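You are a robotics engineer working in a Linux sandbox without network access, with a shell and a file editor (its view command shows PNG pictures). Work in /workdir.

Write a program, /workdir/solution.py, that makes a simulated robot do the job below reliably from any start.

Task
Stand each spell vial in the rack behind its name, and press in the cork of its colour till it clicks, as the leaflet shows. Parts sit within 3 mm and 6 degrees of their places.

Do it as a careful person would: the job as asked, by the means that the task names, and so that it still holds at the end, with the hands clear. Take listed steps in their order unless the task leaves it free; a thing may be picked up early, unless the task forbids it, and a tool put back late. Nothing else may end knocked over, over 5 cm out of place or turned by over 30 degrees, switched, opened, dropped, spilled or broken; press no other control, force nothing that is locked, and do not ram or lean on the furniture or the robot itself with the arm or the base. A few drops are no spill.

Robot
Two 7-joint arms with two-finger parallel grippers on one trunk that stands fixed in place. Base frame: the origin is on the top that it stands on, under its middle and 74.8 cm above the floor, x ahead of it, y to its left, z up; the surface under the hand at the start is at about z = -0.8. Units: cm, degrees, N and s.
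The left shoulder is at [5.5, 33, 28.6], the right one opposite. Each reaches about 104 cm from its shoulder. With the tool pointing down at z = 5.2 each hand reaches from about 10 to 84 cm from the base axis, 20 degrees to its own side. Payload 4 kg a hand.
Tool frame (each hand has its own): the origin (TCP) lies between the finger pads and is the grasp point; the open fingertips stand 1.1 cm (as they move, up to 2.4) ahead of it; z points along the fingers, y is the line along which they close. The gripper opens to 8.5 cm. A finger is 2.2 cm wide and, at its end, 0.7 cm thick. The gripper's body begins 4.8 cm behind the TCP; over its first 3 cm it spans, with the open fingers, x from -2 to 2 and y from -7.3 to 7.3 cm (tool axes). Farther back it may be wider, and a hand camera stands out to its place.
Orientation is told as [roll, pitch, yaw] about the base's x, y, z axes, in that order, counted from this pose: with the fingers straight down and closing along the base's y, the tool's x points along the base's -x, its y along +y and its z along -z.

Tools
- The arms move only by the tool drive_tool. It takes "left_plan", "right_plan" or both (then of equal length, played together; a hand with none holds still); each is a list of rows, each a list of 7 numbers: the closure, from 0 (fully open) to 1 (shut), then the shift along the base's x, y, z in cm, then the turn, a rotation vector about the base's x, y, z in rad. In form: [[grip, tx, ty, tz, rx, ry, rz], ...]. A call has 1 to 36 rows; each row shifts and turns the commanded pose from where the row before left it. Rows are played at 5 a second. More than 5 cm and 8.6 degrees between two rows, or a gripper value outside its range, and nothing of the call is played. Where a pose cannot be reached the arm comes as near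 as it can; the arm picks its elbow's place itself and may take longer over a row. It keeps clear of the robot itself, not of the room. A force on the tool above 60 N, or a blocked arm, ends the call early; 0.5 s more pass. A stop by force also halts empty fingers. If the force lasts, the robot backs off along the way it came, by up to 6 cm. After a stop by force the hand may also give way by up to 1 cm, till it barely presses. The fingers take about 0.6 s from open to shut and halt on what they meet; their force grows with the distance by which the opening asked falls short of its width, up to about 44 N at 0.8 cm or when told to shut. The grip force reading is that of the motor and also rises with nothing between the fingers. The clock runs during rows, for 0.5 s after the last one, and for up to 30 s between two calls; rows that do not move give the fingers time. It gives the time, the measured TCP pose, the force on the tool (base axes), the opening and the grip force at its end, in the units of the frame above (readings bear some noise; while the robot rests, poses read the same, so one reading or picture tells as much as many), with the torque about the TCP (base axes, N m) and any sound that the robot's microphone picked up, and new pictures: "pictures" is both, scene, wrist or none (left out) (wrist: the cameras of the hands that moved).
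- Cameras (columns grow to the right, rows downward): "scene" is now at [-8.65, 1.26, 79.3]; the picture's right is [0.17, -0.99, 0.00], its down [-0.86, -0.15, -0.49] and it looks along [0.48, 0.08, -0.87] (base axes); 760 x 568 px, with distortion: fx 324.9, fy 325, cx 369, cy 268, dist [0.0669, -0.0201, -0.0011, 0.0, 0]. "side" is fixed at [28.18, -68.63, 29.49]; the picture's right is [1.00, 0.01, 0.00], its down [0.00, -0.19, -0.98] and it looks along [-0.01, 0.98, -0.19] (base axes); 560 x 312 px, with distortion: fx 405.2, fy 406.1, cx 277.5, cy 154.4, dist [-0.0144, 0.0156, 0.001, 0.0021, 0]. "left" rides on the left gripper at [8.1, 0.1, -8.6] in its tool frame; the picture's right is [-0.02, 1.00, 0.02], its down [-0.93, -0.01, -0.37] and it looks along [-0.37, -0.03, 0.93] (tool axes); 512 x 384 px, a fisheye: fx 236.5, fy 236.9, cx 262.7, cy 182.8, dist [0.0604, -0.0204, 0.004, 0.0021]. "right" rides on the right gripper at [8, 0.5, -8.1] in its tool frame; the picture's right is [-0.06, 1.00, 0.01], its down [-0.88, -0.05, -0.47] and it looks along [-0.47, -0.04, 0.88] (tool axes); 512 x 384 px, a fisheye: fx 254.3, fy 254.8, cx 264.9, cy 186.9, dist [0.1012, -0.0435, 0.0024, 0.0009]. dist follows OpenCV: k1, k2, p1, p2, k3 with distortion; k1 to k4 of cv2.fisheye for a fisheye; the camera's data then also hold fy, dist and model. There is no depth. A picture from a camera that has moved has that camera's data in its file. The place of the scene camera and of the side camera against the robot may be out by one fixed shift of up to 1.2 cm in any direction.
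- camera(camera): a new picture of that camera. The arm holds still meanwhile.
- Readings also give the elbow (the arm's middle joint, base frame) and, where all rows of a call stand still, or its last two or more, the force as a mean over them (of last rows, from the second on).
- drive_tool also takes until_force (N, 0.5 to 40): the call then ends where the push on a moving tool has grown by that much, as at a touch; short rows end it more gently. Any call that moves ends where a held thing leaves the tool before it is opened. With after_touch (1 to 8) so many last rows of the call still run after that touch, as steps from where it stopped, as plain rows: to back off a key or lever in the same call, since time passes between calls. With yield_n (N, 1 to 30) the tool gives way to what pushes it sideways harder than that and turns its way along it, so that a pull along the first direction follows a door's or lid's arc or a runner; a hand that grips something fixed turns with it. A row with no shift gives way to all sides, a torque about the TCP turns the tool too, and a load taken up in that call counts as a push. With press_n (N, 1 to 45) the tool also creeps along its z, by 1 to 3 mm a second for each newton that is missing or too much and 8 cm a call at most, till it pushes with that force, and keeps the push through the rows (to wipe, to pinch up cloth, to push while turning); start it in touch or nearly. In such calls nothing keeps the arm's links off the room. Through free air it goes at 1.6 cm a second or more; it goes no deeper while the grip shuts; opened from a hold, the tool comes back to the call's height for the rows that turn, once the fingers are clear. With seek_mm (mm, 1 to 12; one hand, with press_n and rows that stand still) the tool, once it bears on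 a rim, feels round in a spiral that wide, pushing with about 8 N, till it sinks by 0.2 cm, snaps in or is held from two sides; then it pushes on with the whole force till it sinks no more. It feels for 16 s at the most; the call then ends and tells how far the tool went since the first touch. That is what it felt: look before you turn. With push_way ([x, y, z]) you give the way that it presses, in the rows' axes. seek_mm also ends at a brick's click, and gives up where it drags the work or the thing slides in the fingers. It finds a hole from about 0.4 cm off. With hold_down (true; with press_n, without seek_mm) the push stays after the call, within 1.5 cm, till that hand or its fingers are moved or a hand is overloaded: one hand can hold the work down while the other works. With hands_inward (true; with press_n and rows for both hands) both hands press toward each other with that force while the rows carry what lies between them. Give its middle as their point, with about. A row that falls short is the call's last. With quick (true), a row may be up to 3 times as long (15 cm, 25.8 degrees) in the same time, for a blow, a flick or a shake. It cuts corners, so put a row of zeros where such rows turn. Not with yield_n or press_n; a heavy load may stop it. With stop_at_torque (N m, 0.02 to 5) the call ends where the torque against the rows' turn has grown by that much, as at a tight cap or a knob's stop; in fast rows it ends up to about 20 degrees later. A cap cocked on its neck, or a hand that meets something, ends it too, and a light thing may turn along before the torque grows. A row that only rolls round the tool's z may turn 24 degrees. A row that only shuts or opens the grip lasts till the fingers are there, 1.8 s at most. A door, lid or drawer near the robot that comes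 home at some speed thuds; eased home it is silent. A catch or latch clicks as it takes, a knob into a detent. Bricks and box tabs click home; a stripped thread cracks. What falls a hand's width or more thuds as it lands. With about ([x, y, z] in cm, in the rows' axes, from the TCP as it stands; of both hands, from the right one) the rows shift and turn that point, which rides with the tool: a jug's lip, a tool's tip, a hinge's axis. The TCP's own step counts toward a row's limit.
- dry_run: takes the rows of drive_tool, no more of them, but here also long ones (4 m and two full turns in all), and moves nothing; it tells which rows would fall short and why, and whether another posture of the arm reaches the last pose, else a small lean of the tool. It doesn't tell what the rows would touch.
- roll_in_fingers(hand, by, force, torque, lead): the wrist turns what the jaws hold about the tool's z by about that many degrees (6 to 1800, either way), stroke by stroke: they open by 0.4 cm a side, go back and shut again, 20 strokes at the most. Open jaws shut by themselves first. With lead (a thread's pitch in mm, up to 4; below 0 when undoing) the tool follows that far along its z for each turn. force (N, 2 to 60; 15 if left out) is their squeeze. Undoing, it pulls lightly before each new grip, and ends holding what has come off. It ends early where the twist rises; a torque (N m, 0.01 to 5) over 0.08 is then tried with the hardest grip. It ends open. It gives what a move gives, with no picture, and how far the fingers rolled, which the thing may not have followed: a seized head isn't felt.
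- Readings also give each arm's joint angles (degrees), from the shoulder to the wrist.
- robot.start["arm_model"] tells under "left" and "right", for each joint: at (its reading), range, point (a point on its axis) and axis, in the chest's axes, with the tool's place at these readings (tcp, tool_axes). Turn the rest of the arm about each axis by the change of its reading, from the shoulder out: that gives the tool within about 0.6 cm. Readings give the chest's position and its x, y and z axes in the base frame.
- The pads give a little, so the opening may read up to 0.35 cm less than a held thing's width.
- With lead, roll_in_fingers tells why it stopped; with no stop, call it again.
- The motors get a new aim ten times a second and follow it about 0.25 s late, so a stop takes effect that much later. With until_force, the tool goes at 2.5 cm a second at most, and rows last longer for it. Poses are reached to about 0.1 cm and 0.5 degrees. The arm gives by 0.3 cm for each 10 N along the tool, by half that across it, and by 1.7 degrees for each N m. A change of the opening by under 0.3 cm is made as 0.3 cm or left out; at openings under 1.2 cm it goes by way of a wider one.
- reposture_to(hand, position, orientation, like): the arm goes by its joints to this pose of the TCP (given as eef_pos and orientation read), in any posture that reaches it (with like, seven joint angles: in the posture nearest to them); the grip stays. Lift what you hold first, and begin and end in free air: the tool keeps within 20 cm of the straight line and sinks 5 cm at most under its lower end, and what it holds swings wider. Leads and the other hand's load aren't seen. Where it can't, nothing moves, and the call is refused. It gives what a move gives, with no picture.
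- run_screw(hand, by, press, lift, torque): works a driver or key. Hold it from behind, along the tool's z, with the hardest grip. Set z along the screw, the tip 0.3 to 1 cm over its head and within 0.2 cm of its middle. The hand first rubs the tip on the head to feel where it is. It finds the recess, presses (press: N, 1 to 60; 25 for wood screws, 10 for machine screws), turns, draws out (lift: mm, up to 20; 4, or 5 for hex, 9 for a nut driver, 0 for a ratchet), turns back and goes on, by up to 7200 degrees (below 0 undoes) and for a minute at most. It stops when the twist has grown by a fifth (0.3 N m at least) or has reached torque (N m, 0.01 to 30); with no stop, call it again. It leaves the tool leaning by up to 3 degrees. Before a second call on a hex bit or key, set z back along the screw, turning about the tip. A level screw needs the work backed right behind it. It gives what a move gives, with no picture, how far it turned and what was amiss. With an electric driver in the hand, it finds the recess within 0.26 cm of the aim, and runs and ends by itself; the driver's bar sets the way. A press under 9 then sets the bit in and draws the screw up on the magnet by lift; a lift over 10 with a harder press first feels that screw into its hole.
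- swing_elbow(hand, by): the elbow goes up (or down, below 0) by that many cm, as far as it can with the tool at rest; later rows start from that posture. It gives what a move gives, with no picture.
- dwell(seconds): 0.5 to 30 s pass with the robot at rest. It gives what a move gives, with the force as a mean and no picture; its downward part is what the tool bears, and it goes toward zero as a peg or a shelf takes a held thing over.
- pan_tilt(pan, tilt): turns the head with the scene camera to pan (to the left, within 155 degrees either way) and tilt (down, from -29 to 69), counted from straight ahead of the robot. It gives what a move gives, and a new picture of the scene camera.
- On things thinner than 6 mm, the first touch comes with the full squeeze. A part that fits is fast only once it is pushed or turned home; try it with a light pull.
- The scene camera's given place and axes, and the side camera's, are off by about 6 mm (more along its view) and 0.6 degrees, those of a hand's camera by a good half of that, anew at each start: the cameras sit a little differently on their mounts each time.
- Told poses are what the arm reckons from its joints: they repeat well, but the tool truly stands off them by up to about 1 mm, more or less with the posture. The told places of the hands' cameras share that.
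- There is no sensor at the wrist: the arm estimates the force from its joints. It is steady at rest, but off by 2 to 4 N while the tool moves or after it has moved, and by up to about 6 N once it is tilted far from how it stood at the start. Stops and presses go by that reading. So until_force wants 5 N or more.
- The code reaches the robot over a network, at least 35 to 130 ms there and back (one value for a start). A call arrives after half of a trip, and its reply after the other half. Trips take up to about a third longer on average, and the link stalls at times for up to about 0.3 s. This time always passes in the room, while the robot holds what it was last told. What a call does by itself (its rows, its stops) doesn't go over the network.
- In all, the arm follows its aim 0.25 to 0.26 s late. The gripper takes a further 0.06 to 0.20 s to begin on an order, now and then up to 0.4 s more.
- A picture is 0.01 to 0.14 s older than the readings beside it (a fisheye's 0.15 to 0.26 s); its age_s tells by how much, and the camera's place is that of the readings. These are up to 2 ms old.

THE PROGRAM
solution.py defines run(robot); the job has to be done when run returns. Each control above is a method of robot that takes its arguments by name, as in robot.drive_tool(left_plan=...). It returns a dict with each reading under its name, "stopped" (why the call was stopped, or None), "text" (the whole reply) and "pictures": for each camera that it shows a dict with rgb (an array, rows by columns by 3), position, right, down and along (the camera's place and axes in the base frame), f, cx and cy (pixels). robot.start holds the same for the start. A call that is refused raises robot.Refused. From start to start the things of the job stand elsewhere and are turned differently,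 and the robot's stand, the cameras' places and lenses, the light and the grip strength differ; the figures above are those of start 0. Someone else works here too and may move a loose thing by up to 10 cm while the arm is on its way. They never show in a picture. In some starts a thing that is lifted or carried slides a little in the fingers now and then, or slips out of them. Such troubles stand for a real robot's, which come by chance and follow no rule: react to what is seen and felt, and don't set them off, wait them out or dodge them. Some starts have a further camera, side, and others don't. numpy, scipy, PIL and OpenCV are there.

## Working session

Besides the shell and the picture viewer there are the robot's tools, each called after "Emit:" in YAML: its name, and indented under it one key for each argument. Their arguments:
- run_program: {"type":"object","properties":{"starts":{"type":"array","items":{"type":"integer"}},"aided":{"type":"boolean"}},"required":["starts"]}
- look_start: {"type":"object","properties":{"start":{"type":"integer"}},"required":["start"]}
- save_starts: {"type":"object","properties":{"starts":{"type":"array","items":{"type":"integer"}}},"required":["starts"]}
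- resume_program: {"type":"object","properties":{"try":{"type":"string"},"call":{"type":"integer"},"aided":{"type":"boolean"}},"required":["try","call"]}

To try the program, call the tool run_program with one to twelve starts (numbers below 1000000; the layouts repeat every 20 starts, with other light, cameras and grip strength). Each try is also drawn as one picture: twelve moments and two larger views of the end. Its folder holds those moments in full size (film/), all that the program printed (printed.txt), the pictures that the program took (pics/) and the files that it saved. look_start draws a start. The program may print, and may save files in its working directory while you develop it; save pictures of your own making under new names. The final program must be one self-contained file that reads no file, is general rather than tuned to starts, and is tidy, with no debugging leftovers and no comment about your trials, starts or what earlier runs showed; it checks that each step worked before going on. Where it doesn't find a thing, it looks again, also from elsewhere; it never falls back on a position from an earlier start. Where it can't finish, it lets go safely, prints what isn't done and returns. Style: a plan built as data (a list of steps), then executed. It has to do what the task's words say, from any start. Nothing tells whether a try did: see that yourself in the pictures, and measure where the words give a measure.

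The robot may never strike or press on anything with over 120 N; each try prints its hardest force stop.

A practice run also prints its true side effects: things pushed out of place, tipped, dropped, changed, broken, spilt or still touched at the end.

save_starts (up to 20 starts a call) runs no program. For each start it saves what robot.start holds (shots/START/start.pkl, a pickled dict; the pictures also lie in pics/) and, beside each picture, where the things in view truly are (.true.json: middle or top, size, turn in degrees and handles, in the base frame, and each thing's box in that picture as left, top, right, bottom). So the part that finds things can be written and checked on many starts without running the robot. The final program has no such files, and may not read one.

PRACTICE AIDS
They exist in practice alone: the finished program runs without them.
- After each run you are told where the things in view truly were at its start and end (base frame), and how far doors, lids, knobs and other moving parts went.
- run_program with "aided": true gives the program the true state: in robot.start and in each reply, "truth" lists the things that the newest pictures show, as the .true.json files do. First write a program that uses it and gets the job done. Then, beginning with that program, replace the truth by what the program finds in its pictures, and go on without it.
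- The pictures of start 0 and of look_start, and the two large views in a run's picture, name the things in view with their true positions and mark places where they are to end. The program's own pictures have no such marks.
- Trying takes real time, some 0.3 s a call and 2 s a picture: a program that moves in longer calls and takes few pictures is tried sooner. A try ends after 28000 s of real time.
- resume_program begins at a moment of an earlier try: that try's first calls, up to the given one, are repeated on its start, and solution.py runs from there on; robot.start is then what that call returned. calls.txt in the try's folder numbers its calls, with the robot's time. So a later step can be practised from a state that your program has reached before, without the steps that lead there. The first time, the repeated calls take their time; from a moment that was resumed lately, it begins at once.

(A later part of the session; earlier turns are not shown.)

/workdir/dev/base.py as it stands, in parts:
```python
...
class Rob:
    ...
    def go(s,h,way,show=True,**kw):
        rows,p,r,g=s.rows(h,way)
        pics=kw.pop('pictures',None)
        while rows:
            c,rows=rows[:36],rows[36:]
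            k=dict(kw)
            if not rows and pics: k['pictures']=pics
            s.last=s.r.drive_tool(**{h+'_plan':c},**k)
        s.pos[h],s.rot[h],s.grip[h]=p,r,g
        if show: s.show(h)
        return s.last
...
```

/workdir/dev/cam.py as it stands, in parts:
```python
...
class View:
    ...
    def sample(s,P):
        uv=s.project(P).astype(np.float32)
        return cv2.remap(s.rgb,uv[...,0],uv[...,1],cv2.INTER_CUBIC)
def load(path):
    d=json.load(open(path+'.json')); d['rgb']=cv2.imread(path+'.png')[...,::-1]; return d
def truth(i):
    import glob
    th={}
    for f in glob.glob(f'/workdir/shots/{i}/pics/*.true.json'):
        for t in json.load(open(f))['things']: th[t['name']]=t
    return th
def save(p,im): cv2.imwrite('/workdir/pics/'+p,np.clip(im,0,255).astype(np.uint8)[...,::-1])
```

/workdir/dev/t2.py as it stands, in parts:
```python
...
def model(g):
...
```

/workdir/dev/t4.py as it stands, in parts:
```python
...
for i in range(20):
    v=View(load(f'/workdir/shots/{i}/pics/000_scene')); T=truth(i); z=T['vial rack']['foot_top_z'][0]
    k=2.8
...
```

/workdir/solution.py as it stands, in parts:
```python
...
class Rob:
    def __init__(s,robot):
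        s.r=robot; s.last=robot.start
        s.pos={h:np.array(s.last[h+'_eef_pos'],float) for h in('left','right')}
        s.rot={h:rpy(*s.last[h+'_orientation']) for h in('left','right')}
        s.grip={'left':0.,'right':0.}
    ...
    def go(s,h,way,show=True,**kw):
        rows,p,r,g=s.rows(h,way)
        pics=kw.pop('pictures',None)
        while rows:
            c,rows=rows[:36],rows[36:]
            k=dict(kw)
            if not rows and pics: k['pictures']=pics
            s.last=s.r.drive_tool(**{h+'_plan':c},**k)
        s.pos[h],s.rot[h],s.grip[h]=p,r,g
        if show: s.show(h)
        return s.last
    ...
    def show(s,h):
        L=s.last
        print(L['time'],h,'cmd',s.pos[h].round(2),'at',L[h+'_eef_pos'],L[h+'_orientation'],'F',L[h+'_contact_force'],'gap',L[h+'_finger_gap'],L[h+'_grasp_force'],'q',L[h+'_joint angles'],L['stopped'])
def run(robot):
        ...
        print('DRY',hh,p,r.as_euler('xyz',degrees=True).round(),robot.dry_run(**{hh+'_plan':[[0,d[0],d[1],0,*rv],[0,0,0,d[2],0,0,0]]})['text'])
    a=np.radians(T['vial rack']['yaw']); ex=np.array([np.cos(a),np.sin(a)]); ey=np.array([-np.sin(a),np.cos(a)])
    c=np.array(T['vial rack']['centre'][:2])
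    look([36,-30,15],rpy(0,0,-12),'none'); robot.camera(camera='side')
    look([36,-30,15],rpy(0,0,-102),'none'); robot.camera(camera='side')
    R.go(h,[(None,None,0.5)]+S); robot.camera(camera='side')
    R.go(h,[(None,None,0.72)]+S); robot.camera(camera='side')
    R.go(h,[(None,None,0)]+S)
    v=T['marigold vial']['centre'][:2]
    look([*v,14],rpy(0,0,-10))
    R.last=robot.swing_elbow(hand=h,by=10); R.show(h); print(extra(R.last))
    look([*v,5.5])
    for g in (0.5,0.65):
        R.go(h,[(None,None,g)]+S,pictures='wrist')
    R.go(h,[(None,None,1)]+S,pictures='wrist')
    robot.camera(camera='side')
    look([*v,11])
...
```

```bash
cd /workdir/dev; cat > t5.py <<'EOF'
from cam import *
for i in range(20):
    A,B=truth(i),truth(i+20)
    s=pickle.load(open(f'/workdir/shots/{i+20}/start.pkl','rb'))
    print(i,[round(float(np.linalg.norm(np.subtract(A[n]['centre'],B[n]['centre'])[:2])),1) for n in A if n in B],B['vial rack']['foot_top_z'][0],s['left_joint angles'],len(s['pictures']))
out=[]
for i in range(40):
    v=View(load(f'/workdir/shots/{i}/pics/000_scene')); T=truth(i); t=T['vial rack']
    a=np.radians(t['yaw']); ex=np.array([np.cos(a),np.sin(a),0]); ey=np.array([-np.sin(a),np.cos(a),0])
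    u,w=np.meshgrid(np.arange(-18,18,.125),np.arange(6,-6,-.125))
    out.append(v.sample(np.array(t['centre'])+[0,0,1.8]+u[...,None]*ex+w[...,None]*ey))
save('a.png',np.vstack([np.hstack(out[i:i+5]) for i in range(0,40,5)]))
EOF
python3 t5.py
```

```text
0 [0.0, 0.0, 0.0, 0.0, 0.0, 0.0, 0.0, 0.0, 0.0, 0.0, 0.0, 0.0, 0.0, 0.1] -0.8 [-0.3, 1.5, 19.2, 115.3, -0.6, 63.2, -160.3] 4
1 [0.0, 0.0, 0.0, 0.0, 0.0, 0.0, 0.0, 0.0, 0.0, 0.0, 0.0, 0.0, 0.0, 0.0] -0.9 [4.7, 24.1, 22.9, 81.5, -9.3, 76.1, -161.3] 4
2 [0.0, 0.1, 0.0, 0.0, 0.1, 0.0, 0.0, 0.0, 0.0, 0.0, 0.0, 0.0, 0.0, 0.1, 0.0] -0.5 [-15.5, 26.2, -46.0, 81.8, 18.8, 79.8, 149.3] 4
3 [0.0, 0.1, 0.0, 0.0, 0.0, 0.0, 0.0, 0.0, 0.0, 0.0, 0.0, 0.0, 0.1, 0.0] -0.8 [10.1, 15.7, 30.6, 89.0, -8.1, 77.6, -158.7] 4
4 [0.0, 0.0, 0.1, 0.0, 0.0, 0.1, 0.0, 0.0, 0.0, 0.0, 0.0, 0.0, 0.0, 0.1] -0.9 [-67.0, -31.2, -39.7, 122.6, -19.5, 82.8, -145.8] 4
5 [0.0, 0.0, 0.0, 0.0, 0.0, 0.0, 0.0, 0.0, 0.0, 0.0, 0.0, 0.0, 0.0, 0.0] -0.5 [4.5, 2.5, -8.1, 95.7, 0.4, 81.8, 167.3] 4
6 [0.0, 0.0, 0.0, 0.0, 0.0, 0.0, 0.0, 0.0, 0.0, 0.0, 0.0, 0.0, 0.2, 0.0] -0.8 [10.7, 21.4, -28.0, 80.4, 10.0, 80.7, 141.2] 4
7 [0.0, 0.0, 0.0, 0.0, 0.0, 0.0, 0.0, 0.0, 0.0, 0.0, 0.0, 0.0, 0.0, 0.0] -0.6 [29.6, 21.1, 59.1, 81.4, -18.0, 87.5, -151.5] 4
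8 [0.0, 0.0, 0.0, 0.0, 0.0, 0.0, 0.0, 0.0, 0.0, 0.0, 0.0, 0.0, 0.0, 0.0] -0.2 [32.4, 27.0, 59.8, 88.9, -23.7, 77.8, -150.2] 4
9 [0.0, 0.0, 0.0, 0.0, 0.0, 0.0, 0.0, 0.0, 0.0, 0.0, 0.0, 0.0, 0.0, 0.0] -0.4 [-20.2, 0.4, 4.6, 97.5, 0.0, 82.0, -155.3] 4
10 [0.0, 0.0, 0.0, 0.0, 0.0, 0.0, 0.0, 0.0, 0.0, 0.0, 0.0, 0.0, 0.0, 0.0] -0.7 [0.6, 8.0, 33.7, 98.0, -4.6, 75.4, -146.0] 4
11 [0.0, 0.0, 0.0, 0.0, 0.0, 0.0, 0.0, 0.0, 0.0, 0.0, 0.0, 0.0, 0.0, 0.0] -0.5 [-4.5, 4.1, 23.3, 94.1, -1.6, 82.1, -151.9] 4
12 [0.0, 0.0, 0.0, 0.0, 0.0, 0.0, 0.0, 0.0, 0.0, 0.0, 0.0, 0.0, 0.0, 0.0, 0.0] -0.2 [8.7, 21.7, 33.3, 80.8, -11.9, 81.0, -155.4] 4
13 [0.0, 0.0, 0.0, 0.0, 0.0, 0.0, 0.0, 0.0, 0.0, 0.0, 0.0, 0.0, 0.0, 0.0] -0.2 [-2.8, 17.1, -36.0, 89.3, 10.2, 76.9, 145.8] 4
14 [0.0, 0.0, 0.0, 0.0, 0.0, 0.0, 0.0, 0.0, 0.0, 0.0, 0.0, 0.0, 0.0, 0.0] -0.3 [-16.9, -1.8, 0.9, 99.6, 0.0, 82.2, -162.2] 4
15 [0.0, 0.0, 0.0, 0.0, 0.0, 0.0, 0.0, 0.0, 0.0, 0.0, 0.0, 0.0, 0.0, 0.0] 0.0 [15.1, 33.9, -25.6, 55.4, 14.0, 93.3, 144.1] 4
16 [0.0, 0.0, 0.0, 0.0, 0.0, 0.0, 0.0, 0.0, 0.0, 0.0, 0.0, 0.0, 0.0, 0.0] -0.3 [-126.6, -47.6, -77.2, 91.8, -46.6, 98.3, -133.2] 4
17 [0.0, 0.0, 0.0, 0.0, 0.0, 0.0, 0.0, 0.0, 0.0, 0.0, 0.0, 0.0, 0.0, 0.0] 0.0 [-4.5, 12.5, -28.1, 100.6, 6.3, 68.5, 154.6] 4
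18 [0.0, 0.0, 0.0, 0.0, 0.0, 0.0, 0.0, 0.0, 0.0, 0.0, 0.0, 0.0, 0.0, 0.0] -0.9 [0.5, 5.9, -16.5, 95.1, 1.7, 79.2, 162.7] 4
19 [0.0, 0.0, 0.0, 0.0, 0.0, 0.0, 0.0, 0.0, 0.0, 0.0, 0.0, 0.0, 0.0, 0.0, 0.0, 0.0] -0.9 [30.9, 34.6, 68.4, 78.1, -32.0, 87.9, -145.4] 4
```

View /workdir/pics/a.png

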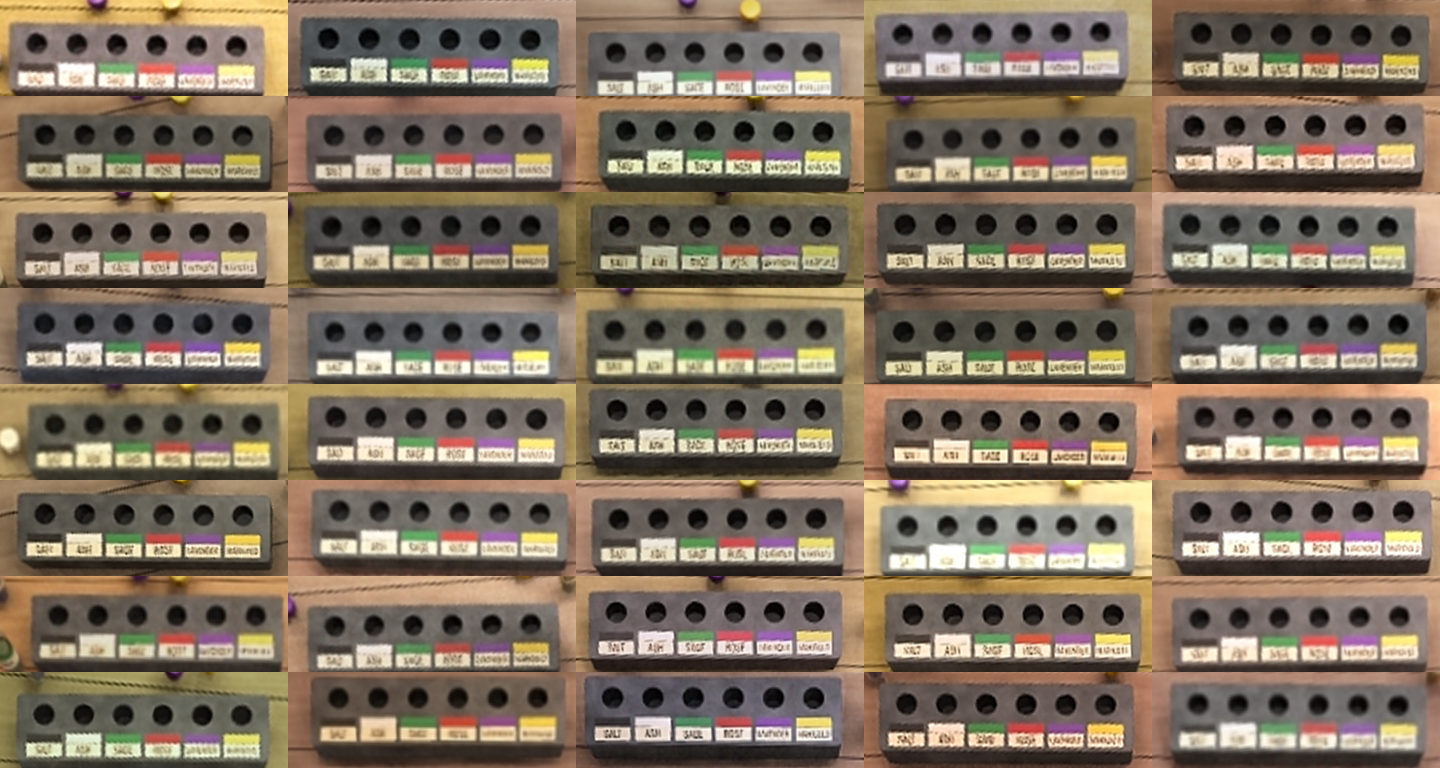

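```bash
mkdir -p /workdir/src && cd /workdir/src && cat > 10_head.py <<'EOF'
"""Stand six spell vials in their rack and press in their corks (cm, degrees, N)."""
import copy
from dataclasses import dataclass, field, replace

import cv2
import numpy as np
from scipy.optimize import least_squares, linear_sum_assignment
from scipy.spatial.transform import Rotation

COLOUR_OF = {"salt": "black", "ash": "white", "sage": "green",
             "rose": "red", "lavender": "purple", "marigold": "yellow"}
NAMES = list(COLOUR_OF)

# The kit's measures. Heights count from a part's foot; the rack's frame lies in the middle of
# its top, with u along the row of holes and v from the names toward the holes.
RACK_HALF, RACK_HEIGHT = (16.0, 4.25), 3.6
HOLE_U, HOLE_V, HOLE_RADIUS, HOLE_DEPTH = np.arange(-12.5, 13, 5), 1.6, 1.3, 2.6
HEIGHT = {"vial": 7.5, "cork": 2.4}
RADIUS = {"vial": 1.25, "cork": 1.3}
PLUG_LENGTH = 1.1
LEAFLET_HALF, LEAFLET_SLOPE, LEAFLET_LEAN = 21.0, 29.7, 28.0

UP = np.array([0.0, 0.0, 1.0])


class Trouble(Exception):
    """A step did not go as planned."""


def wrap(angle):
    return (angle + 180.0) % 360.0 - 180.0


def heading(yaw):
    return np.array([np.cos(np.radians(yaw)), np.sin(np.radians(yaw)), 0.0])


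def bearing(vector):
    return float(np.degrees(np.arctan2(vector[1], vector[0])))


def unit(vectors):
    return vectors / (np.linalg.norm(vectors, axis=-1, keepdims=True) + 1e-12)


def angle_between(a, b):
    return float(np.degrees(np.arccos(np.clip(unit(a) @ unit(b), -1, 1))))


def apart(a, b):
    """Distance as seen from above."""
    return float(np.hypot(a[0] - b[0], a[1] - b[1]))


@dataclass
class Frame:
    """A level frame: u points along its yaw, v to the left of that."""
    origin: np.ndarray
    yaw: float

    def at(self, u, v, w=0.0):
        u, v, w = (np.asarray(a, float)[..., None] for a in (u, v, w))
        return self.origin + u * heading(self.yaw) + v * heading(self.yaw + 90) + w * UP

    def local(self, points):
        offset = points - self.origin
        return offset @ heading(self.yaw), offset @ heading(self.yaw + 90)


@dataclass
class Part:
    """A vial or a cork: the middle of its foot, and its axis from foot to top."""
    kind: str
    foot: np.ndarray
    axis: np.ndarray = field(default_factory=UP.copy)

    def at(self, height):
        return self.foot + np.asarray(height, float)[..., None] * self.axis

    @property
    def middle(self):
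        return self.at(HEIGHT[self.kind] / 2)

    def spheres(self):
        heights = np.linspace(0.6, HEIGHT[self.kind] - 0.6, 7 if self.kind == "vial" else 2)
        return np.c_[self.at(heights), np.full(len(heights), RADIUS[self.kind] + 0.1)]


@dataclass
class Pose:
    """A pose of the TCP: tilted about the line along which the fingers close, then turned."""
    pos: np.ndarray
    yaw: float
    tilt: float = 0.0
    roll: float = 0.0

    @property
    def turn(self):
        return Rotation.from_euler("xyz", [self.roll, self.tilt, self.yaw], degrees=True)

    @property
    def axes(self):
        """The tool's x, y and z as columns."""
        angles = np.radians([self.roll, self.tilt, self.yaw])
        (cr, cp, cy), (sr, sp, sy) = np.cos(angles), np.sin(angles)
        return np.array([[-cy * cp, cy * sp * sr - sy * cr, -cy * sp * cr - sy * sr],
                         [-sy * cp, sy * sp * sr + cy * cr, cy * sr - sy * sp * cr],
                         [sp, cp * sr, -cp * cr]])

    def shifted(self, shift):
        return replace(self, pos=self.pos + shift)

    def backed(self, distance):
        return self.shifted(-distance * self.axes[:, 2])

    def to_base(self, part):
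        return Part(part.kind, self.pos + self.axes @ part.foot, self.axes @ part.axis)

    def to_tool(self, part):
        return Part(part.kind, (part.foot - self.pos) @ self.axes, part.axis @ self.axes)


EOF
cat > 40_motion.py <<'EOF'
# ---------------------------------------------------------------- the arms

FULL_GAP = 8.55
READY_BENDS = (15.0, 85.0, 80.0)    # shoulder, elbow, wrist: tool down, above the leaflet's height
PARKED_BENDS = (2.0, 40.0, 100.0)   # folded up, out of the other arm's way


def tip_length(gap):
    """How far the fingertips stand ahead of the TCP at an opening."""
    return np.sqrt(5.7 ** 2 - (gap / 2 - 0.6) ** 2) - 3.3


def hand_boxes(gap):
    """The hand's outline as rounded boxes (middle, half size, rounding) in the tool frame."""
    tip, pad = tip_length(gap), gap / 2
    finger = [(-1.1, 1.1, pad, pad + 0.9, tip - 1.2, tip, 0),
              (-1.1, 1.1, pad, pad + 1.5, tip - 3.8, tip - 1.2, 0),
              (-1.8, 1.8, pad, pad + 3.3, tip - 5.4, tip - 3.5, 0),
              (-2.0, 2.0, 0, min(pad + 4.3, 7.3), -5.0, tip - 5.4, 0),
              (-2.0, 2.0, 0, max(pad + 3.1, 6.8), -9.0, -5.0, 0)]
    boxes = np.array(finger + [(a, b, -d, -c, e, f, r) for a, b, c, d, e, f, r in finger] + [
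        (0, 0, 0, 0, -22, -11, 3.9), (0, 0, 0, 0, -32, -25, 5.2),
        (-5.8, -3, -1.9, 1.9, -11.7, -7.3, 0), (3.5, 10.5, -2.2, 2.2, -12.2, -7.2, 0),
        (3.5, 8.2, -4.7, 4.7, -16, -13.3, 0)])
    low, high = boxes[:, 0:6:2], boxes[:, 1:6:2]
    return (low + high) / 2, (high - low) / 2, boxes[:, 6]


@dataclass
class Room:
    """What a hand must keep off: spheres (x, y, z, radius) and the table's top."""
    spheres: np.ndarray
    table: float

    def clearance(self, pose, gap, load=None):
        """The least distance from the hand, and from a part that it holds, up to 4 cm."""
        middle, half, rounding = hand_boxes(gap)
        axes = pose.axes
        lowest = pose.pos[2] + middle @ axes[2] - half @ np.abs(axes[2]) - rounding - self.table
        least = min(4.0, 4 * lowest[[0, 1, 5, 6]].min(), np.delete(lowest, [0, 1, 5, 6]).min())
        local, radius = (self.spheres[:, :3] - pose.pos) @ axes, self.spheres[:, 3]
        near = (np.hypot(local[:, 0], local[:, 1]) - radius < 15) & (local[:, 2] - radius < 12)
        if near.any():
            local, radius = local[near, None], radius[near, None]
            outside = np.maximum(np.abs(local - middle) - half, 0)
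            least = min(least, (np.linalg.norm(outside, axis=2) - rounding - radius).min())
            if load is not None:
                held = load.spheres()
                reach = np.linalg.norm(local - held[:, :3], axis=2) - held[:, 3] - radius
                least = min(least, reach.min())
        return least


def blend(a, b, share, turn_share=None):
    turn_share = share if turn_share is None else turn_share
    return Pose(a.pos + share * (b.pos - a.pos), a.yaw + turn_share * (b.yaw - a.yaw),
                a.tilt + turn_share * (b.tilt - a.tilt), a.roll + turn_share * (b.roll - a.roll))


def closure(gap):
    return float(np.clip(1 - gap / FULL_GAP, 0, 1))


def row_between(a, b, gap):
    return [closure(gap), *map(float, b.pos - a.pos),
            *map(float, (b.turn * a.turn.inv()).as_rotvec())]


def rows_along(path, gap, stride, swing=8.0):
    """Rows of drive_tool that lead through the poses of a path."""
    rows = []
    for a, b in zip(path, path[1:]):
        b = replace(b, yaw=a.yaw + wrap(b.yaw - a.yaw))
        turn = np.degrees((b.turn * a.turn.inv()).magnitude())
        count = int(max(np.linalg.norm(b.pos - a.pos) / stride, turn / swing)) + 1
        steps = [blend(a, b, k / count) for k in range(count + 1)]
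        rows += [row_between(p, q, gap) for p, q in zip(steps, steps[1:])]
    return rows


class Link:
    """The robot with its newest readings."""

    def __init__(self, robot):
        self.robot, self.readings = robot, dict(robot.start)

    def call(self, control, **arguments):
        try:
            reply = getattr(self.robot, control)(**arguments)
        except self.robot.Refused as refusal:
            raise Trouble(f"{control} was refused: {refusal}") from None
        self.readings.update(reply)
        return reply


class Arm:
    """One arm: what it reaches with its elbow up, and how it gets there."""

    def __init__(self, link, hand):
        self.link, self.hand = link, hand
        self.side = 1 if hand == "left" else -1
        self.model = link.readings["arm_model"][hand]
        self.chest = np.array(link.readings["chest position"])
        points = np.array(self.model["point"] + [self.model["tcp"]]) + self.chest
        self.shoulder = np.append(points[0, :2], points[1, 2])
        self.upper, self.fore, self.wrist = np.linalg.norm(np.diff(points[1::2], axis=0), axis=1)
        self.gap = FULL_GAP
        self.load = None            # the part in the fingers, in the tool frame
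        self.parked = False

    def reading(self, name):
        return self.link.readings[f"{self.hand}_{name}"]

    @property
    def pose(self):
        roll, tilt, yaw = self.reading("orientation")
        return Pose(np.array(self.reading("eef_pos"), float), yaw, tilt, roll)

    def wrist_offset(self, pose):
        return pose.backed(self.wrist).pos - self.shoulder

    def twist(self, pose):
        """The last joint's turn from its stop, 0 to 360 degrees."""
        return (pose.yaw - bearing(self.wrist_offset(pose))) % 360

    def strain(self, pose):
        """How awkward a pose is for the arm: 0 if easy, infinite if out of reach."""
        offset = self.wrist_offset(pose)
        span, out = np.linalg.norm(offset), np.hypot(offset[0], offset[1])
        if not 28.2 < span < 72.0 or out < 20:
            return np.inf
        rise = np.arctan2(offset[2], out) + np.arccos(
            (self.upper ** 2 + span ** 2 - self.fore ** 2) / (2 * self.upper * span))
        elbow = self.upper * (np.cos(rise) * heading(bearing(offset)) + np.sin(rise) * UP)
        bend = angle_between(offset - elbow, pose.axes[:, 2])
        slack = abs(wrap(self.twist(pose)))
        if bend > 110 or slack < 12:
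            return np.inf
        return (max(33 - span, span - 68, 0) / 4 + max(22 - bend, bend - 100, 0) / 12
                + max(35 - slack, 0) / 20)

    def route(self, start, goal, room, gap, load=None):
        """The shortest clear path, up, across and down, between two poses; None if there is none."""
        swept = wrap(bearing(self.wrist_offset(goal)) - bearing(self.wrist_offset(start)))
        goal = replace(goal, yaw=start.yaw + swept + self.twist(goal) - self.twist(start))
        margin = min(1.5, *(room.clearance(p, gap, load) - 0.3 for p in (start, goal)))
        turn = max(abs(goal.yaw - start.yaw), abs(goal.tilt - start.tilt))
        for lift in (0, 1.5, 3, 5, 7, 10, 14, 19, 25):
            level = max(start.pos[2], goal.pos[2]) + lift
            a, b = (p.shifted((level - p.pos[2]) * UP) for p in (start, goal))
            for corners in ([], [(0.5, 0), (0.5, 1)], [(0, 1)], [(1, 0)]):
                corners, path = np.array([(0, 0), *corners, (1, 1)], float), [a]
                for c, d in zip(corners, corners[1:]):
                    count = int(max((d - c) * (apart(a.pos, b.pos) / 3.4, turn / 7.4))) + 1
                    path += [self.in_reach(blend(a, b, *s)) for s in np.linspace(c, d, count + 1)[1:]]
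                if all(self.strain(p) < np.inf and room.clearance(p, gap, load) >= margin
                       for p in path[1:]):
                    return [start] + path + [goal]
        return None

    def in_reach(self, pose):
        """The pose, moved outward if it lies too near the shoulder."""
        offset = self.wrist_offset(pose)
        least = np.sqrt(max(29.0 ** 2 - offset[2] ** 2, 21.0 ** 2))
        return pose.shifted(max(least - np.hypot(*offset[:2]), 0) * heading(bearing(offset)))

    def can_follow(self, path):
        """Ask the robot whether the arm gets along a path."""
        keep = np.unique(np.linspace(0, len(path) - 1, 36).round().astype(int))
        rows = [row_between(path[i], path[j], self.gap) for i, j in zip(keep, keep[1:])]
        return "fall short" not in self.link.call("dry_run", **{f"{self.hand}_plan": rows})["text"]

    def play(self, rows, picture=False, **options):
        """Play rows till they end or are stopped. A picture is taken once the hand is at rest."""
        rows = rows + self.still(3 if picture else 0)
        while True:
            batch, rows = rows[:36], rows[36:]
            if picture and not rows:
                options["pictures"] = "wrist"
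            reply = self.link.call("drive_tool", **{f"{self.hand}_plan": batch}, **options)
            if reply["stopped"] or not rows:
                return reply

    def still(self, count):
        return [[closure(self.gap)] + [0.0] * 6 for _ in range(count)]

    def follow(self, path, stride=3.6, **options):
        """Move through poses, and make sure that the hand arrived."""
        reply = self.play(rows_along([self.pose] + path, self.gap, stride), **options)
        if reply["stopped"]:
            raise Trouble(f"the {self.hand} arm was {reply['stopped']}")
        miss = self.pose.turn * path[-1].turn.inv()
        if np.linalg.norm(self.pose.pos - path[-1].pos) > 0.8 or np.degrees(miss.magnitude()) > 3:
            raise Trouble(f"the {self.hand} arm fell short of its goal")
        return reply

    def travel(self, goal, room, **options):
        gap = self.gap if self.load is None else 2 * RADIUS[self.load.kind]
        path = self.route(self.pose, goal, room, gap, self.load)
        if path is None:
            raise Trouble(f"the {self.hand} arm has no clear way to its goal")
        return self.follow(path[1:], **options)

    def lower(self, depth, force, stride=0.3):
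        """Go down till something is touched; tells whether it was."""
        path = [self.pose, self.pose.shifted(-depth * UP)]
        return bool(self.play(rows_along(path, self.gap, stride), until_force=force)["stopped"])

    def set_gap(self, gap, **options):
        self.gap = gap
        return self.play(self.still(2), **options)

    def fold(self, azimuth, bends, last_joint):
        """Go by the joints to the elbow-up posture in the upright plane of an azimuth."""
        joints = [-self.side * azimuth, bends[0], 0.0, bends[1], 0.0, bends[2], last_joint]
        place, axes = np.array(self.model["tcp"]), Rotation.from_matrix(
            np.array(self.model["tool_axes"]).T * [-1, 1, -1])
        for k in reversed(range(7)):
            turn = Rotation.from_rotvec(
                unit(np.array(self.model["axis"][k])) * (joints[k] - self.model["at"][k]), degrees=True)
            place = self.model["point"][k] + turn.apply(place - self.model["point"][k])
            axes = turn * axes
        reply = self.link.call("reposture_to", hand=self.hand, position=(place + self.chest).tolist(),
                               orientation=axes.as_euler("xyz", degrees=True).tolist(),
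                               like=[float(q) for q in joints])
        if reply["stopped"]:
            raise Trouble(f"the {self.hand} arm was {reply['stopped']}")
        self.parked = bends == PARKED_BENDS


def body_spheres(arms):
    """The columns of both arms and the head's mast, with the margin that the robot keeps."""
    spheres = [(*arm.shoulder[:2], z, 5.8 if z < 20 else 7.5) for arm in arms for z in range(0, 60, 3)]
    spheres += [(0, 0, 0, 6.5), (0, 0, 3, 6.3)] + [(x, y, 9, 1.9) for x in (0, 2, 4, 6) for y in (-1.3, 1.3)]
    return np.array(spheres + [(-0.25 * (z - 10), 0, z, 3.5) for z in range(10, 60, 3)], float)


def rack_spheres(rack):
    u, v = np.meshgrid(np.linspace(-15.5, 15.5, 32), np.linspace(-3.75, 3.75, 6))
    return np.c_[rack.at(u.ravel(), v.ravel(), -0.55), np.full(u.size, 0.7)]


def leaflet_points(leaflet, across, along):
    """Points on the leaflet's face, whose frame lies in the middle of its lower edge."""
    lean = np.radians(LEAFLET_LEAN)
    return leaflet.at(across, along * np.sin(lean), along * np.cos(lean))


def leaflet_spheres(leaflet):
    u, s = np.meshgrid(np.linspace(-LEAFLET_HALF, LEAFLET_HALF, 22), np.linspace(0, LEAFLET_SLOPE, 15))
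    return np.c_[leaflet_points(leaflet, u.ravel(), s.ravel()), np.full(u.size, 0.8)]


EOF
cat > /workdir/dev/aided.py <<'EOF'
GRIP_AT={'vial':5.3,'cork':1.8}
def grasp_pose(part,yaw,tilt):
    p=Pose(part.at(GRIP_AT[part.kind]),yaw,tilt)
    return p.backed(1.0 if part.kind=='vial' else 1.25)
class Job:
    def __init__(s,robot):
        s.link=Link(robot); s.arms=[Arm(s.link,h) for h in('left','right')]; s.parts={}; s.log=[]
        call=s.link.call
        def logged(control,**a):
            r=call(control,**a)
            ex=[l for l in r['text'].split('\n') if not l.startswith(('left_','right_','chest','head','time','left joints','right joints'))]
            if ex and ex!=['every row is in reach']: print('   ',r.get('time'),control,s.tag,[e[:170] for e in ex])
            if r['pictures']:
                s.see(r); s.log.append(dict(r,tag=s.tag,readings={k:v for k,v in s.link.readings.items() if k.startswith(('left','right'))}))
            return r
        s.link.call=logged; s.tag='start'; s.see(robot.start)
    def see(s,r):
        for t in r['truth']:
            n=t['name']; c=np.array(t['centre'],float)
            if n=='vial rack':
                f=Frame(np.r_[c[:2],t['foot_top_z'][1]],t['yaw'])
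                if hasattr(s,'rack') and apart(f.origin,s.rack.origin)>.15: print('RACK MOVED',s.tag,s.rack,f)
                s.rack=f; s.table=t['foot_top_z'][0]
            elif n=='leaflet': s.leaflet=Frame(np.r_[c[:2],t['foot_top_z'][0]]-9.5*heading(t['yaw']+90),t['yaw'])
            elif n.endswith((' vial',' cork')):
                a,kind=n.split(); a={v:k for k,v in COLOUR_OF.items()}.get(a,a)
                p=Part(kind,c-UP*HEIGHT[kind]/2); p.t=t
                o=s.parts.get((kind,a))
                if o is not None and apart(o.foot,p.foot)>.3 and (kind,a)!=getattr(s,'held',None): print('MOVED',s.tag,n,o.foot,t)
                s.parts[kind,a]=p
    def room(s,*skip):
        return Room(np.vstack([body_spheres(s.arms),rack_spheres(s.rack),leaflet_spheres(s.leaflet)]+[p.spheres() for k,p in s.parts.items() if k not in skip]),s.table)
    def park(s,arm):
        if arm.parked: return
        p=arm.pose; off=arm.wrist_offset(p)
        if p.pos[2]<28:
            arm.follow([p.shifted((30-p.pos[2])*UP-max(np.hypot(*off[:2])-58,0)*heading(bearing(off)))],4.8)
        arm.fold(s.leaflet.yaw+90-12*arm.side,PARKED_BENDS,arm.reading('joint angles')[6])
    def use(s,arm):
        for a in s.arms:
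            if a is not arm: s.park(a)
        if arm.parked: arm.fold(bearing(s.rack.origin-arm.shoulder),READY_BENDS,130)
    def begin(s):
        for arm in s.arms[::-1]:
            az=bearing(arm.pose.pos-arm.shoulder)
            az=-arm.side*(max(-arm.side*az+8,5) if arm.side>0 else 10)
            q=arm.reading('joint angles')
            arm.fold(az,PARKED_BENDS,q[6]); print(s.link.readings['time'],q,arm.reading('joint angles'),arm.pose)
        s.tag='scene'; s.link.call('pan_tilt',pan=bearing(s.rack.origin-[-16,0,0]),tilt=62)
        for arm in s.arms[::-1]:
            s.use(arm); s.tag='survey'; print(arm.reading('joint angles'))
            y0=s.rack.yaw+90
            for u,v,w,yaw,tilt in((-10,-3,22,10,0),(2,-6,20,20,22),(-4,0,11,70,0),(-8,-3,19,140,0),(2,-2,9,15,-18)):
                c=[Pose(s.rack.at(u*arm.side,v,w),y0+arm.side*(yaw+d),tilt*k) for d in(0,15,30,45,60) for k in (1,.5)]
                c=[arm.in_reach(p) for p in c]
                c=[p for p in c if arm.strain(p)<1.5 and s.room().clearance(p,arm.gap)>2]
                if not c: print('no view',u,v,w); continue
                try: arm.travel(c[0],s.room(),picture=True,stride=4.8)
                except Trouble as e: print('TROUBLE',e)
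                print('  q',arm.reading('joint angles'))
    def places(s,arm,load,foot,room,step=15):
        tilt=-np.degrees(np.arctan2(-load.axis[0],-load.axis[2])); out=[]
        for d in range(-180,180,step):
            p=Pose(np.zeros(3),s.rack.yaw+90+d,tilt); p=p.shifted(foot-p.to_base(load).foot)
            st=max(arm.strain(p),arm.strain(p.shifted(7*UP)))
            if st==np.inf: continue
            cl=room.clearance(p,3.8)
            if cl>.3: out.append((st+abs(d)/60+max(1-cl,0),p))
        return sorted(out,key=lambda o:o[0])
    def grasps(s,key,arm,tilts):
        part=s.parts[key]; room=s.room(key); out=[]
        for tilt in tilts:
            for d in range(-180,180,15):
                p=grasp_pose(part,s.rack.yaw+90+d,tilt)
                st=max(arm.strain(q) for q in(p,p.backed(7),p.shifted(10*UP)))
                if st==np.inf: continue
                cl=min(room.clearance(q,4.6) for q in(p,p.backed(3),p.backed(7),p.shifted(4*UP)))
                if cl>.3: out.append((st+abs(d)/90+3*max(1.3-cl,0)+abs(tilt)/15,p))
        return sorted(out,key=lambda o:o[0])
    def seat(s,key):
        foot=s.rack.at(HOLE_U[NAMES.index(key[1])],HOLE_V,-HOLE_DEPTH)
        return foot if key[0]=='vial' else s.parts['vial',key[1]].at(7.5-1.1)
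    def inhand(s,arm,key):
        t=s.parts[key].t; print('   inhand',s.tag,s.link.readings['time'],((np.array(t['centre'])-arm.pose.pos)@arm.pose.axes).round(2),'tilt',t['tilt'],'gap',arm.reading('finger_gap'),'z',t['foot_top_z'],'q',arm.reading('joint angles'))
        if arm.reading('finger_gap')<1.5: raise Trouble('lost')
    def pick(s,arm,key,cands):
        s.use(arm); arm.gap=4.6
        for c,p in cands[:10]:
            path=arm.route(arm.pose,p.backed(7),s.room(),arm.gap)
            if path and arm.can_follow(path+[p]): break
        else: raise Trouble('no grasp')
        print(key,arm.hand,round(c,2),p)
        was=s.parts[key].foot
        s.tag=('hover',key); arm.follow(path[1:],4.8,picture=True)
        if apart(was,s.parts[key].foot)>.3: raise Trouble('moved')
        s.tag=('around',key); arm.follow([p],.5,picture=True,until_force=10)
        if apart(was,s.parts[key].foot)>.3: arm.follow([p.backed(7)]); raise Trouble('moved')
        s.tag=('gripped',key); s.held=key; arm.set_gap(0,picture=True); s.inhand(arm,key)
        arm.load=arm.pose.to_tool(s.parts[key])
        s.tag=('lift',key); arm.follow([arm.pose.shifted(3*UP)],1.5)
    def do(s,key):
        skip=[key,('vial',key[1])]
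        while True:
            if s.parts[key].t['tilt']>10: raise Trouble('lies')
            opts=[]
            for arm in s.arms:
                g=s.grasps(key,arm,[0])
                pl=g and s.places(arm,g[0][1].to_tool(s.parts[key]),s.seat(key),s.room(*skip))
                if pl: opts.append((g[0][0]+pl[0][0]+.8*arm.parked,arm,g))
            if opts: break
            opts=[(g[0][0],arm,g) for arm in s.arms for g in [s.grasps(key,arm,[0,15,-15,25,-25,35,-35])] if g]
            if not opts: raise Trouble('no way')
            _,arm,g=min(opts,key=lambda o:o[0]); s.pick(arm,key,g)
            room=s.room(key); best=None
            for u in range(-21,22,3):
                for v in (-9,-12,-15):
                    f=s.rack.at(u,v,-3.6); free=(np.linalg.norm(room.spheres[:,:2]-f[:2],axis=1)-room.spheres[:,3]).min()
                    if free<3 or min(a.strain(Pose(f+6*UP,bearing(f-a.shoulder)+90)) for a in s.arms)>.5: continue
                    pl=s.places(arm,arm.load,f,room,30)
                    if pl:
                        c=pl[0][0]+max(6-free,0)/2+apart(f,arm.pose.pos)/30
                        if best is None or c<best[0]: best=(c,pl[0][1])
            print('  relocate',best)
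            s.tag=('aside',key); arm.travel(best[1].shifted(1.5*UP),room,picture=True); s.inhand(arm,key)
            arm.lower(2.5,6); arm.set_gap(4.6); arm.load=None
            s.tag=('left',key); arm.follow([arm.pose.backed(7)],picture=True); s.held=None
        _,arm,g=min(opts,key=lambda o:o[0]); s.pick(arm,key,g)
        p=s.places(arm,arm.load,s.seat(key),s.room(*skip))[0][1]
        dep=2.6 if key[0]=='vial' else 1.1
        s.tag=('over',key); arm.travel(p.shifted((dep+2.5)*UP),s.room(key),picture=True); s.inhand(arm,key)
        arm.load=arm.pose.to_tool(s.parts[key]); p=arm.pose.shifted(s.seat(key)-s.parts[key].foot)
        s.tag=('near',key); arm.follow([p.shifted((dep+.6)*UP)],1,picture=True); s.inhand(arm,key)
        s.tag=('insert',key)
        if key[0]=='vial':
            arm.lower(dep+1.2,7); print('   left',round(arm.pose.pos[2]-p.pos[2],2))
            if arm.pose.pos[2]-p.pos[2]>.8: arm.play(arm.still(3),press_n=10,seek_mm=5)
        else:
            arm.lower(dep+1.2,7); print('   left',round(arm.pose.pos[2]-p.pos[2],2))
            for f in (20,30,38,45):
                r=arm.play(arm.still(6),press_n=f); print('   press',f,round(arm.pose.pos[2]-p.pos[2],2),arm.reading('contact_force'))
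                if 'snap' in r['text']: break
        arm.set_gap(3.8); arm.load=None
        s.tag=('done',key); arm.follow([arm.pose.backed(6)],picture=True); s.held=None
        print('  ->',s.parts[key].t,s.seat(key).round(2))
def run(robot):
    import pickle
    s=Job(robot)
    try:
        s.begin()
        for key in [(k,n) for k in('vial','cork') for n in NAMES]:
            if key[0]=='cork' and apart(s.parts['vial',key[1]].foot,s.seat(('vial',key[1])))>.5: continue
            for k in range(4):
                try: s.do(key); break
                except Trouble as e:
                    print('TROUBLE',s.link.readings['time'],s.tag,e)
                    if str(e)=='lies': break
                    for arm in s.arms:
                        if not arm.parked:
                            s.tag=('trouble',key); s.link.call('dwell',seconds=1.5); s.link.call('camera',camera=arm.hand); print('  state',arm.pose,arm.reading('finger_gap'),s.parts[key].t)
                            if arm.load is not None and arm.reading('finger_gap')>1.5: return
                            arm.load=None; arm.set_gap(6); arm.follow([arm.pose.shifted(6*UP)],picture=True); s.held=None
                            s.link.call('camera',camera='scene'); print('  state',s.parts[key].t)
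    finally:
        pickle.dump(s.log,open('log.pkl','wb'))
EOF
cd /workdir && cat src/10_head.py src/40_motion.py dev/aided.py > solution.py && python3 -c "import solution"
```

```text
(no output)
```

Emit:
run_program:
  starts: [0,5]
  aided: true

```text
start 0: the program ran to its end; ended at 1063 s after 562 calls; force stops 0; side effects: none; picture: runs/006_start0/film.png
truly, at the start (base frame, cm): salt vial middle [28.2, 35.5, 2.9], turned -138.0 degrees; ash vial middle [46.6, -9.9, 2.9], turned -94.0 degrees; sage vial middle [20.3, 30.4, 2.9], turned 67.0 degrees; rose vial middle [17.6, 1.4, 2.9], turned 91.0 degrees; lavender vial middle [48.6, 35.0, 2.9], turned -146.0 degrees; marigold vial middle [38.4, -16.5, 2.9], turned 162.0 degrees; black cork middle [18.8, 13.3, 0.4], turned -99.0 degrees; white cork middle [39.6, 28.3, 0.4], turned -112.0 degrees; green cork middle [26.7, -8.1, 0.4], turned -114.0 degrees; red cork middle [27.9, 4.6, 0.4], turned -86.0 degrees; purple cork middle [46.1, 13.9, 0.4], turned -90.0 degrees; yellow cork middle [44.5, 4.4, 0.4], turned 30.0 degrees; vial rack middle [36.7, 9.5, 1.0], turned -97.0 degrees; leaflet middle [63.5, 3.8, 12.4], turned -97.0 degrees
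truly, at the end (base frame, cm): salt vial middle [39.9, 21.9, 3.9], turned 70.0 degrees; ash vial middle [37.0, 14.9, 4.0], turned 136.0 degrees; sage vial middle [38.7, 11.9, 3.9], turned -107.0 degrees; rose vial middle [38.1, 7.0, 3.9], turned 26.0 degrees; lavender vial middle [37.5, 2.0, 3.9], turned -44.0 degrees; marigold vial middle [36.9, -3.0, 3.9], turned -135.0 degrees; black cork middle [39.9, 21.9, 7.8], turned 26.0 degrees; white cork middle [34.3, 12.2, 4.1], turned 135.0 degrees; green cork middle [38.7, 11.9, 7.8], turned -133.0 degrees; red cork middle [38.1, 7.0, 7.8], turned -133.0 degrees; purple cork middle [37.5, 2.0, 7.8], turned -66.0 degrees; yellow cork middle [36.9, -3.0, 7.8], turned 140.0 degrees; vial rack middle [36.8, 9.6, 1.0], turned -97.0 degrees; leaflet middle [63.5, 3.8, 12.4], turned -97.0 degrees; candle cup middle [27.1, -39.3, 0.4], turned -102.0 degrees; votive candle middle [38.8, -42.0, 0.9], turned -64.0 degrees
 'marigold') right 1.41 Pose(pos=array([36.9 , -3.  ,  9.65]), yaw=-52.0, tilt=0, roll=0.0)
   inhand ('gripped', ('cork', 'marigold')) 1009.9 [-0.03 -0.02  1.79] tilt 0 gap 2.57 z [6.6, 9.0] q [34.4, 33.1, -13.9, 106.4, 11.6, 41.6, 72.9]
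   inhand ('over', ('cork', 'marigold')) 1012.9 [ 0.01 -0.09  1.76] tilt 0 gap 2.57 z [10.1, 12.5] q [33.3, 29.7, -15.4, 104.3, 10.5, 47.2, 74.3]
   inhand ('near', ('cork', 'marigold')) 1014.4 [ 0.03 -0.06  1.82] tilt 0 gap 2.57 z [11.7, 14.1] q [32.8, 28.2, -16.0, 103.0, 9.9, 49.9, 74.8]
   left -0.62
   press 20 -3.46 [-1.5, -1.0, 7.5]
   press 30 -3.48 [-5.7, -5.5, 28.6]
   press 38 -4.11 [-7.2, -6.6, 34.8]
   press 45 -4.67 [-8.8, -9.3, 44.1]
TROUBLE 1027.7 ('done', ('cork', 'marigold')) the right arm fell short of its goal
    None camera ('trouble', ('cork', 'marigold')) ['taken']
  state Pose(pos=array([36.91, -2.94, 12.27]), yaw=-51.8, tilt=-0.1, roll=0.1) 3.81 {'name': 'yellow cork', 'centre': [36.9, -2.9, 7.8], 'size': [2.6, 2.6, 2.4], 'yaw': 138.0, 'tilt': 0, 'foot_top_z': [6.6, 9.0]}
    None camera ('trouble', ('cork', 'marigold')) ['taken']
  state {'name': 'yellow cork', 'centre': [36.9, -2.9, 7.8], 'size': [2.6, 2.6, 2.4], 'yaw': 138.0, 'tilt': 0, 'foot_top_z': [6.6, 9.0]}
('cork', 'marigold') right 1.41 Pose(pos=array([36.9 , -2.9 ,  9.65]), yaw=-52.0, tilt=0, roll=0.0)
   inhand ('gripped', ('cork', 'marigold')) 1040.6 [ 0.06 -0.01  1.85] tilt 0 gap 2.57 z [6.6, 9.0] q [34.1, 33.1, -14.5, 106.3, 12.1, 41.8, 72.5]
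   inhand ('over', ('cork', 'marigold')) 1043.6 [ 0.03 -0.05  1.82] tilt 1 gap 2.57 z [10.0, 12.5] q [33.0, 30.0, -15.9, 103.6, 10.9, 48.2, 74.0]
   inhand ('near', ('cork', 'marigold')) 1045.1 [ 0.02 -0.05  1.83] tilt 1 gap 2.57 z [11.7, 14.1] q [32.6, 28.6, -16.5, 102.4, 10.3, 50.8, 74.5]
   left -0.66
   press 20 -3.41 [-3.0, -3.7, 17.7]
   press 30 -3.52 [-5.3, -4.7, 29.3]
   press 38 -4.21 [-8.5, -5.3, 35.4]
   press 45 -4.72 [-10.6, -7.0, 43.5]
TROUBLE 1058.2 ('done', ('cork', 'marigold')) the right arm fell short of its goal
    None camera ('trouble', ('cork', 'marigold')) ['taken']
  state Pose(pos=array([36.94, -2.9 , 12.31]), yaw=-51.8, tilt=-0.3, roll=-0.4) 3.81 {'name': 'yellow cork', 'centre': [36.9, -3.0, 7.8], 'size': [2.6, 2.6, 2.4], 'yaw': 140.0, 'tilt': 0, 'foot_top_z': [6.6, 9.0]}
    None camera ('trouble', ('cork', 'marigold')) ['taken']
  state {'name': 'yellow cork', 'centre': [36.9, -3.0, 7.8], 'size': [2.6, 2.6, 2.4], 'yaw': 140.0, 'tilt': 0, 'foot_top_z': [6.6, 9.0]}

start 5: the program crashed; ended at 36 s after 11 calls; force stops 0; side effects: none; picture: runs/006_start5/film.png
truly, at the start (base frame, cm): salt vial middle [30.8, 23.7, 3.2], turned 72.0 degrees; ash vial middle [17.6, -22.8, 3.2], turned 47.0 degrees; sage vial middle [33.2, 14.6, 3.2], turned 152.0 degrees; rose vial middle [1.3, -12.8, 3.2], turned -108.0 degrees; lavender vial middle [46.7, 14.6, 3.2], turned -141.0 degrees; marigold vial middle [13.0, -20.2, 3.2], turned 86.0 degrees; black cork middle [11.7, 1.5, 0.7], turned -113.0 degrees; white cork middle [23.8, 15.8, 0.7], turned -106.0 degrees; green cork middle [10.1, -6.4, 0.7], turned -126.0 degrees; red cork middle [20.2, 12.7, 0.7], turned -138.0 degrees; purple cork middle [33.9, -9.8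, 0.7], turned -156.0 degrees; yellow cork middle [29.2, -13.4, 0.7], turned -141.0 degrees; leaflet middle [47.5, -15.1, 12.7], turned -122.0 degrees; vial rack middle [26.8, -4.9, 1.3], turned -136.0 degrees
truly, at the end (base frame, cm): salt vial middle [30.8, 23.7, 3.2], turned 72.0 degrees; ash vial middle [17.6, -22.8, 3.2], turned 47.0 degrees; sage vial middle [33.2, 14.6, 3.2], turned 152.0 degrees; rose vial middle [1.3, -12.8, 3.2], turned -108.0 degrees; lavender vial middle [46.7, 14.6, 3.2], turned -141.0 degrees; marigold vial middle [13.0, -20.2, 3.2], turned 86.0 degrees; black cork middle [11.7, 1.5, 0.7], turned -113.0 degrees; white cork middle [23.8, 15.8, 0.7], turned -106.0 degrees; green cork middle [10.1, -6.4, 0.7], turned -126.0 degrees; red cork middle [20.2, 12.7, 0.7], turned -138.0 degrees; purple cork middle [33.9, -9.8, 0.7], turned -156.0 degrees; yellow cork middle [29.2, -13.4, 0.7], turned -141.0 degrees
3.0 [26.3, 12.3, -15.3, 89.5, 3.4, 78.7, 138.0] [7.5, 2.3, -2.3, 39.5, -0.2, 100.3, 138.0] Pose(pos=array([ 46.94, -25.71,  69.65]), yaw=-38.8, tilt=-27.0, roll=27.7)
7.6 [101.7, -23.6, 68.2, 102.0, 21.8, 87.4, 143.6] [28.0, 1.6, 14.9, 40.5, -1.4, 99.9, 144.3] Pose(pos=array([46.2 , 22.37, 69.54]), yaw=28.4, tilt=-29.6, roll=-25.0)
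[51.2, 15.2, -3.1, 84.9, 0.8, 80.0, 129.0]
  q [56.1, -2.5, -7.1, 119.9, -0.2, 62.5, 61.0]
  q [44.7, 9.6, -0.4, 116.1, -27.3, 49.4, 85.9]
  q [66.2, 14.9, 14.3, 125.6, -5.8, 40.0, 15.9]
  q [74.5, 2.3, 12.6, 121.8, -0.4, 56.0, -67.4]
  q [70.6, 30.6, 4.8, 107.1, 14.5, 54.6, 42.8]
    35.9 reposture_to survey ['stops so far: 1', 'stopped (right hand): the arm was blocked; the commanded pose is now the measured one']
Traceback (most recent call last):
  File "solution.py", line 524, in run
    s.begin()
    ~~~~~~~^^
  File "solution.py", line 426, in begin
    s.use(arm); s.tag='survey'; print(arm.reading('joint angles'))
    ~~~~~^^^^^
  File "solution.py", line 416, in use
    if a is not arm: s.park(a)
                     ~~~~~~^^^
  File "solution.py", line 413, in park
    arm.fold(s.leaflet.yaw+90-12*arm.side,PARKED_BENDS,arm.reading('joint angles')[6])
    ~~~~~~~~^^^^^^^^^^^^^^^^^^^^^^^^^^^^^^^^^^^^^^^^^^^^^^^^^^^^^^^^^^^^^^^^^^^^^^^^^^
  File "solution.py", line 349, in fold
    raise Trouble(f"the {self.hand} arm was {reply['stopped']}")
<run_path>.Trouble: the right arm was stopped (right hand): the arm was blocked; the commanded pose is now the measured one
```

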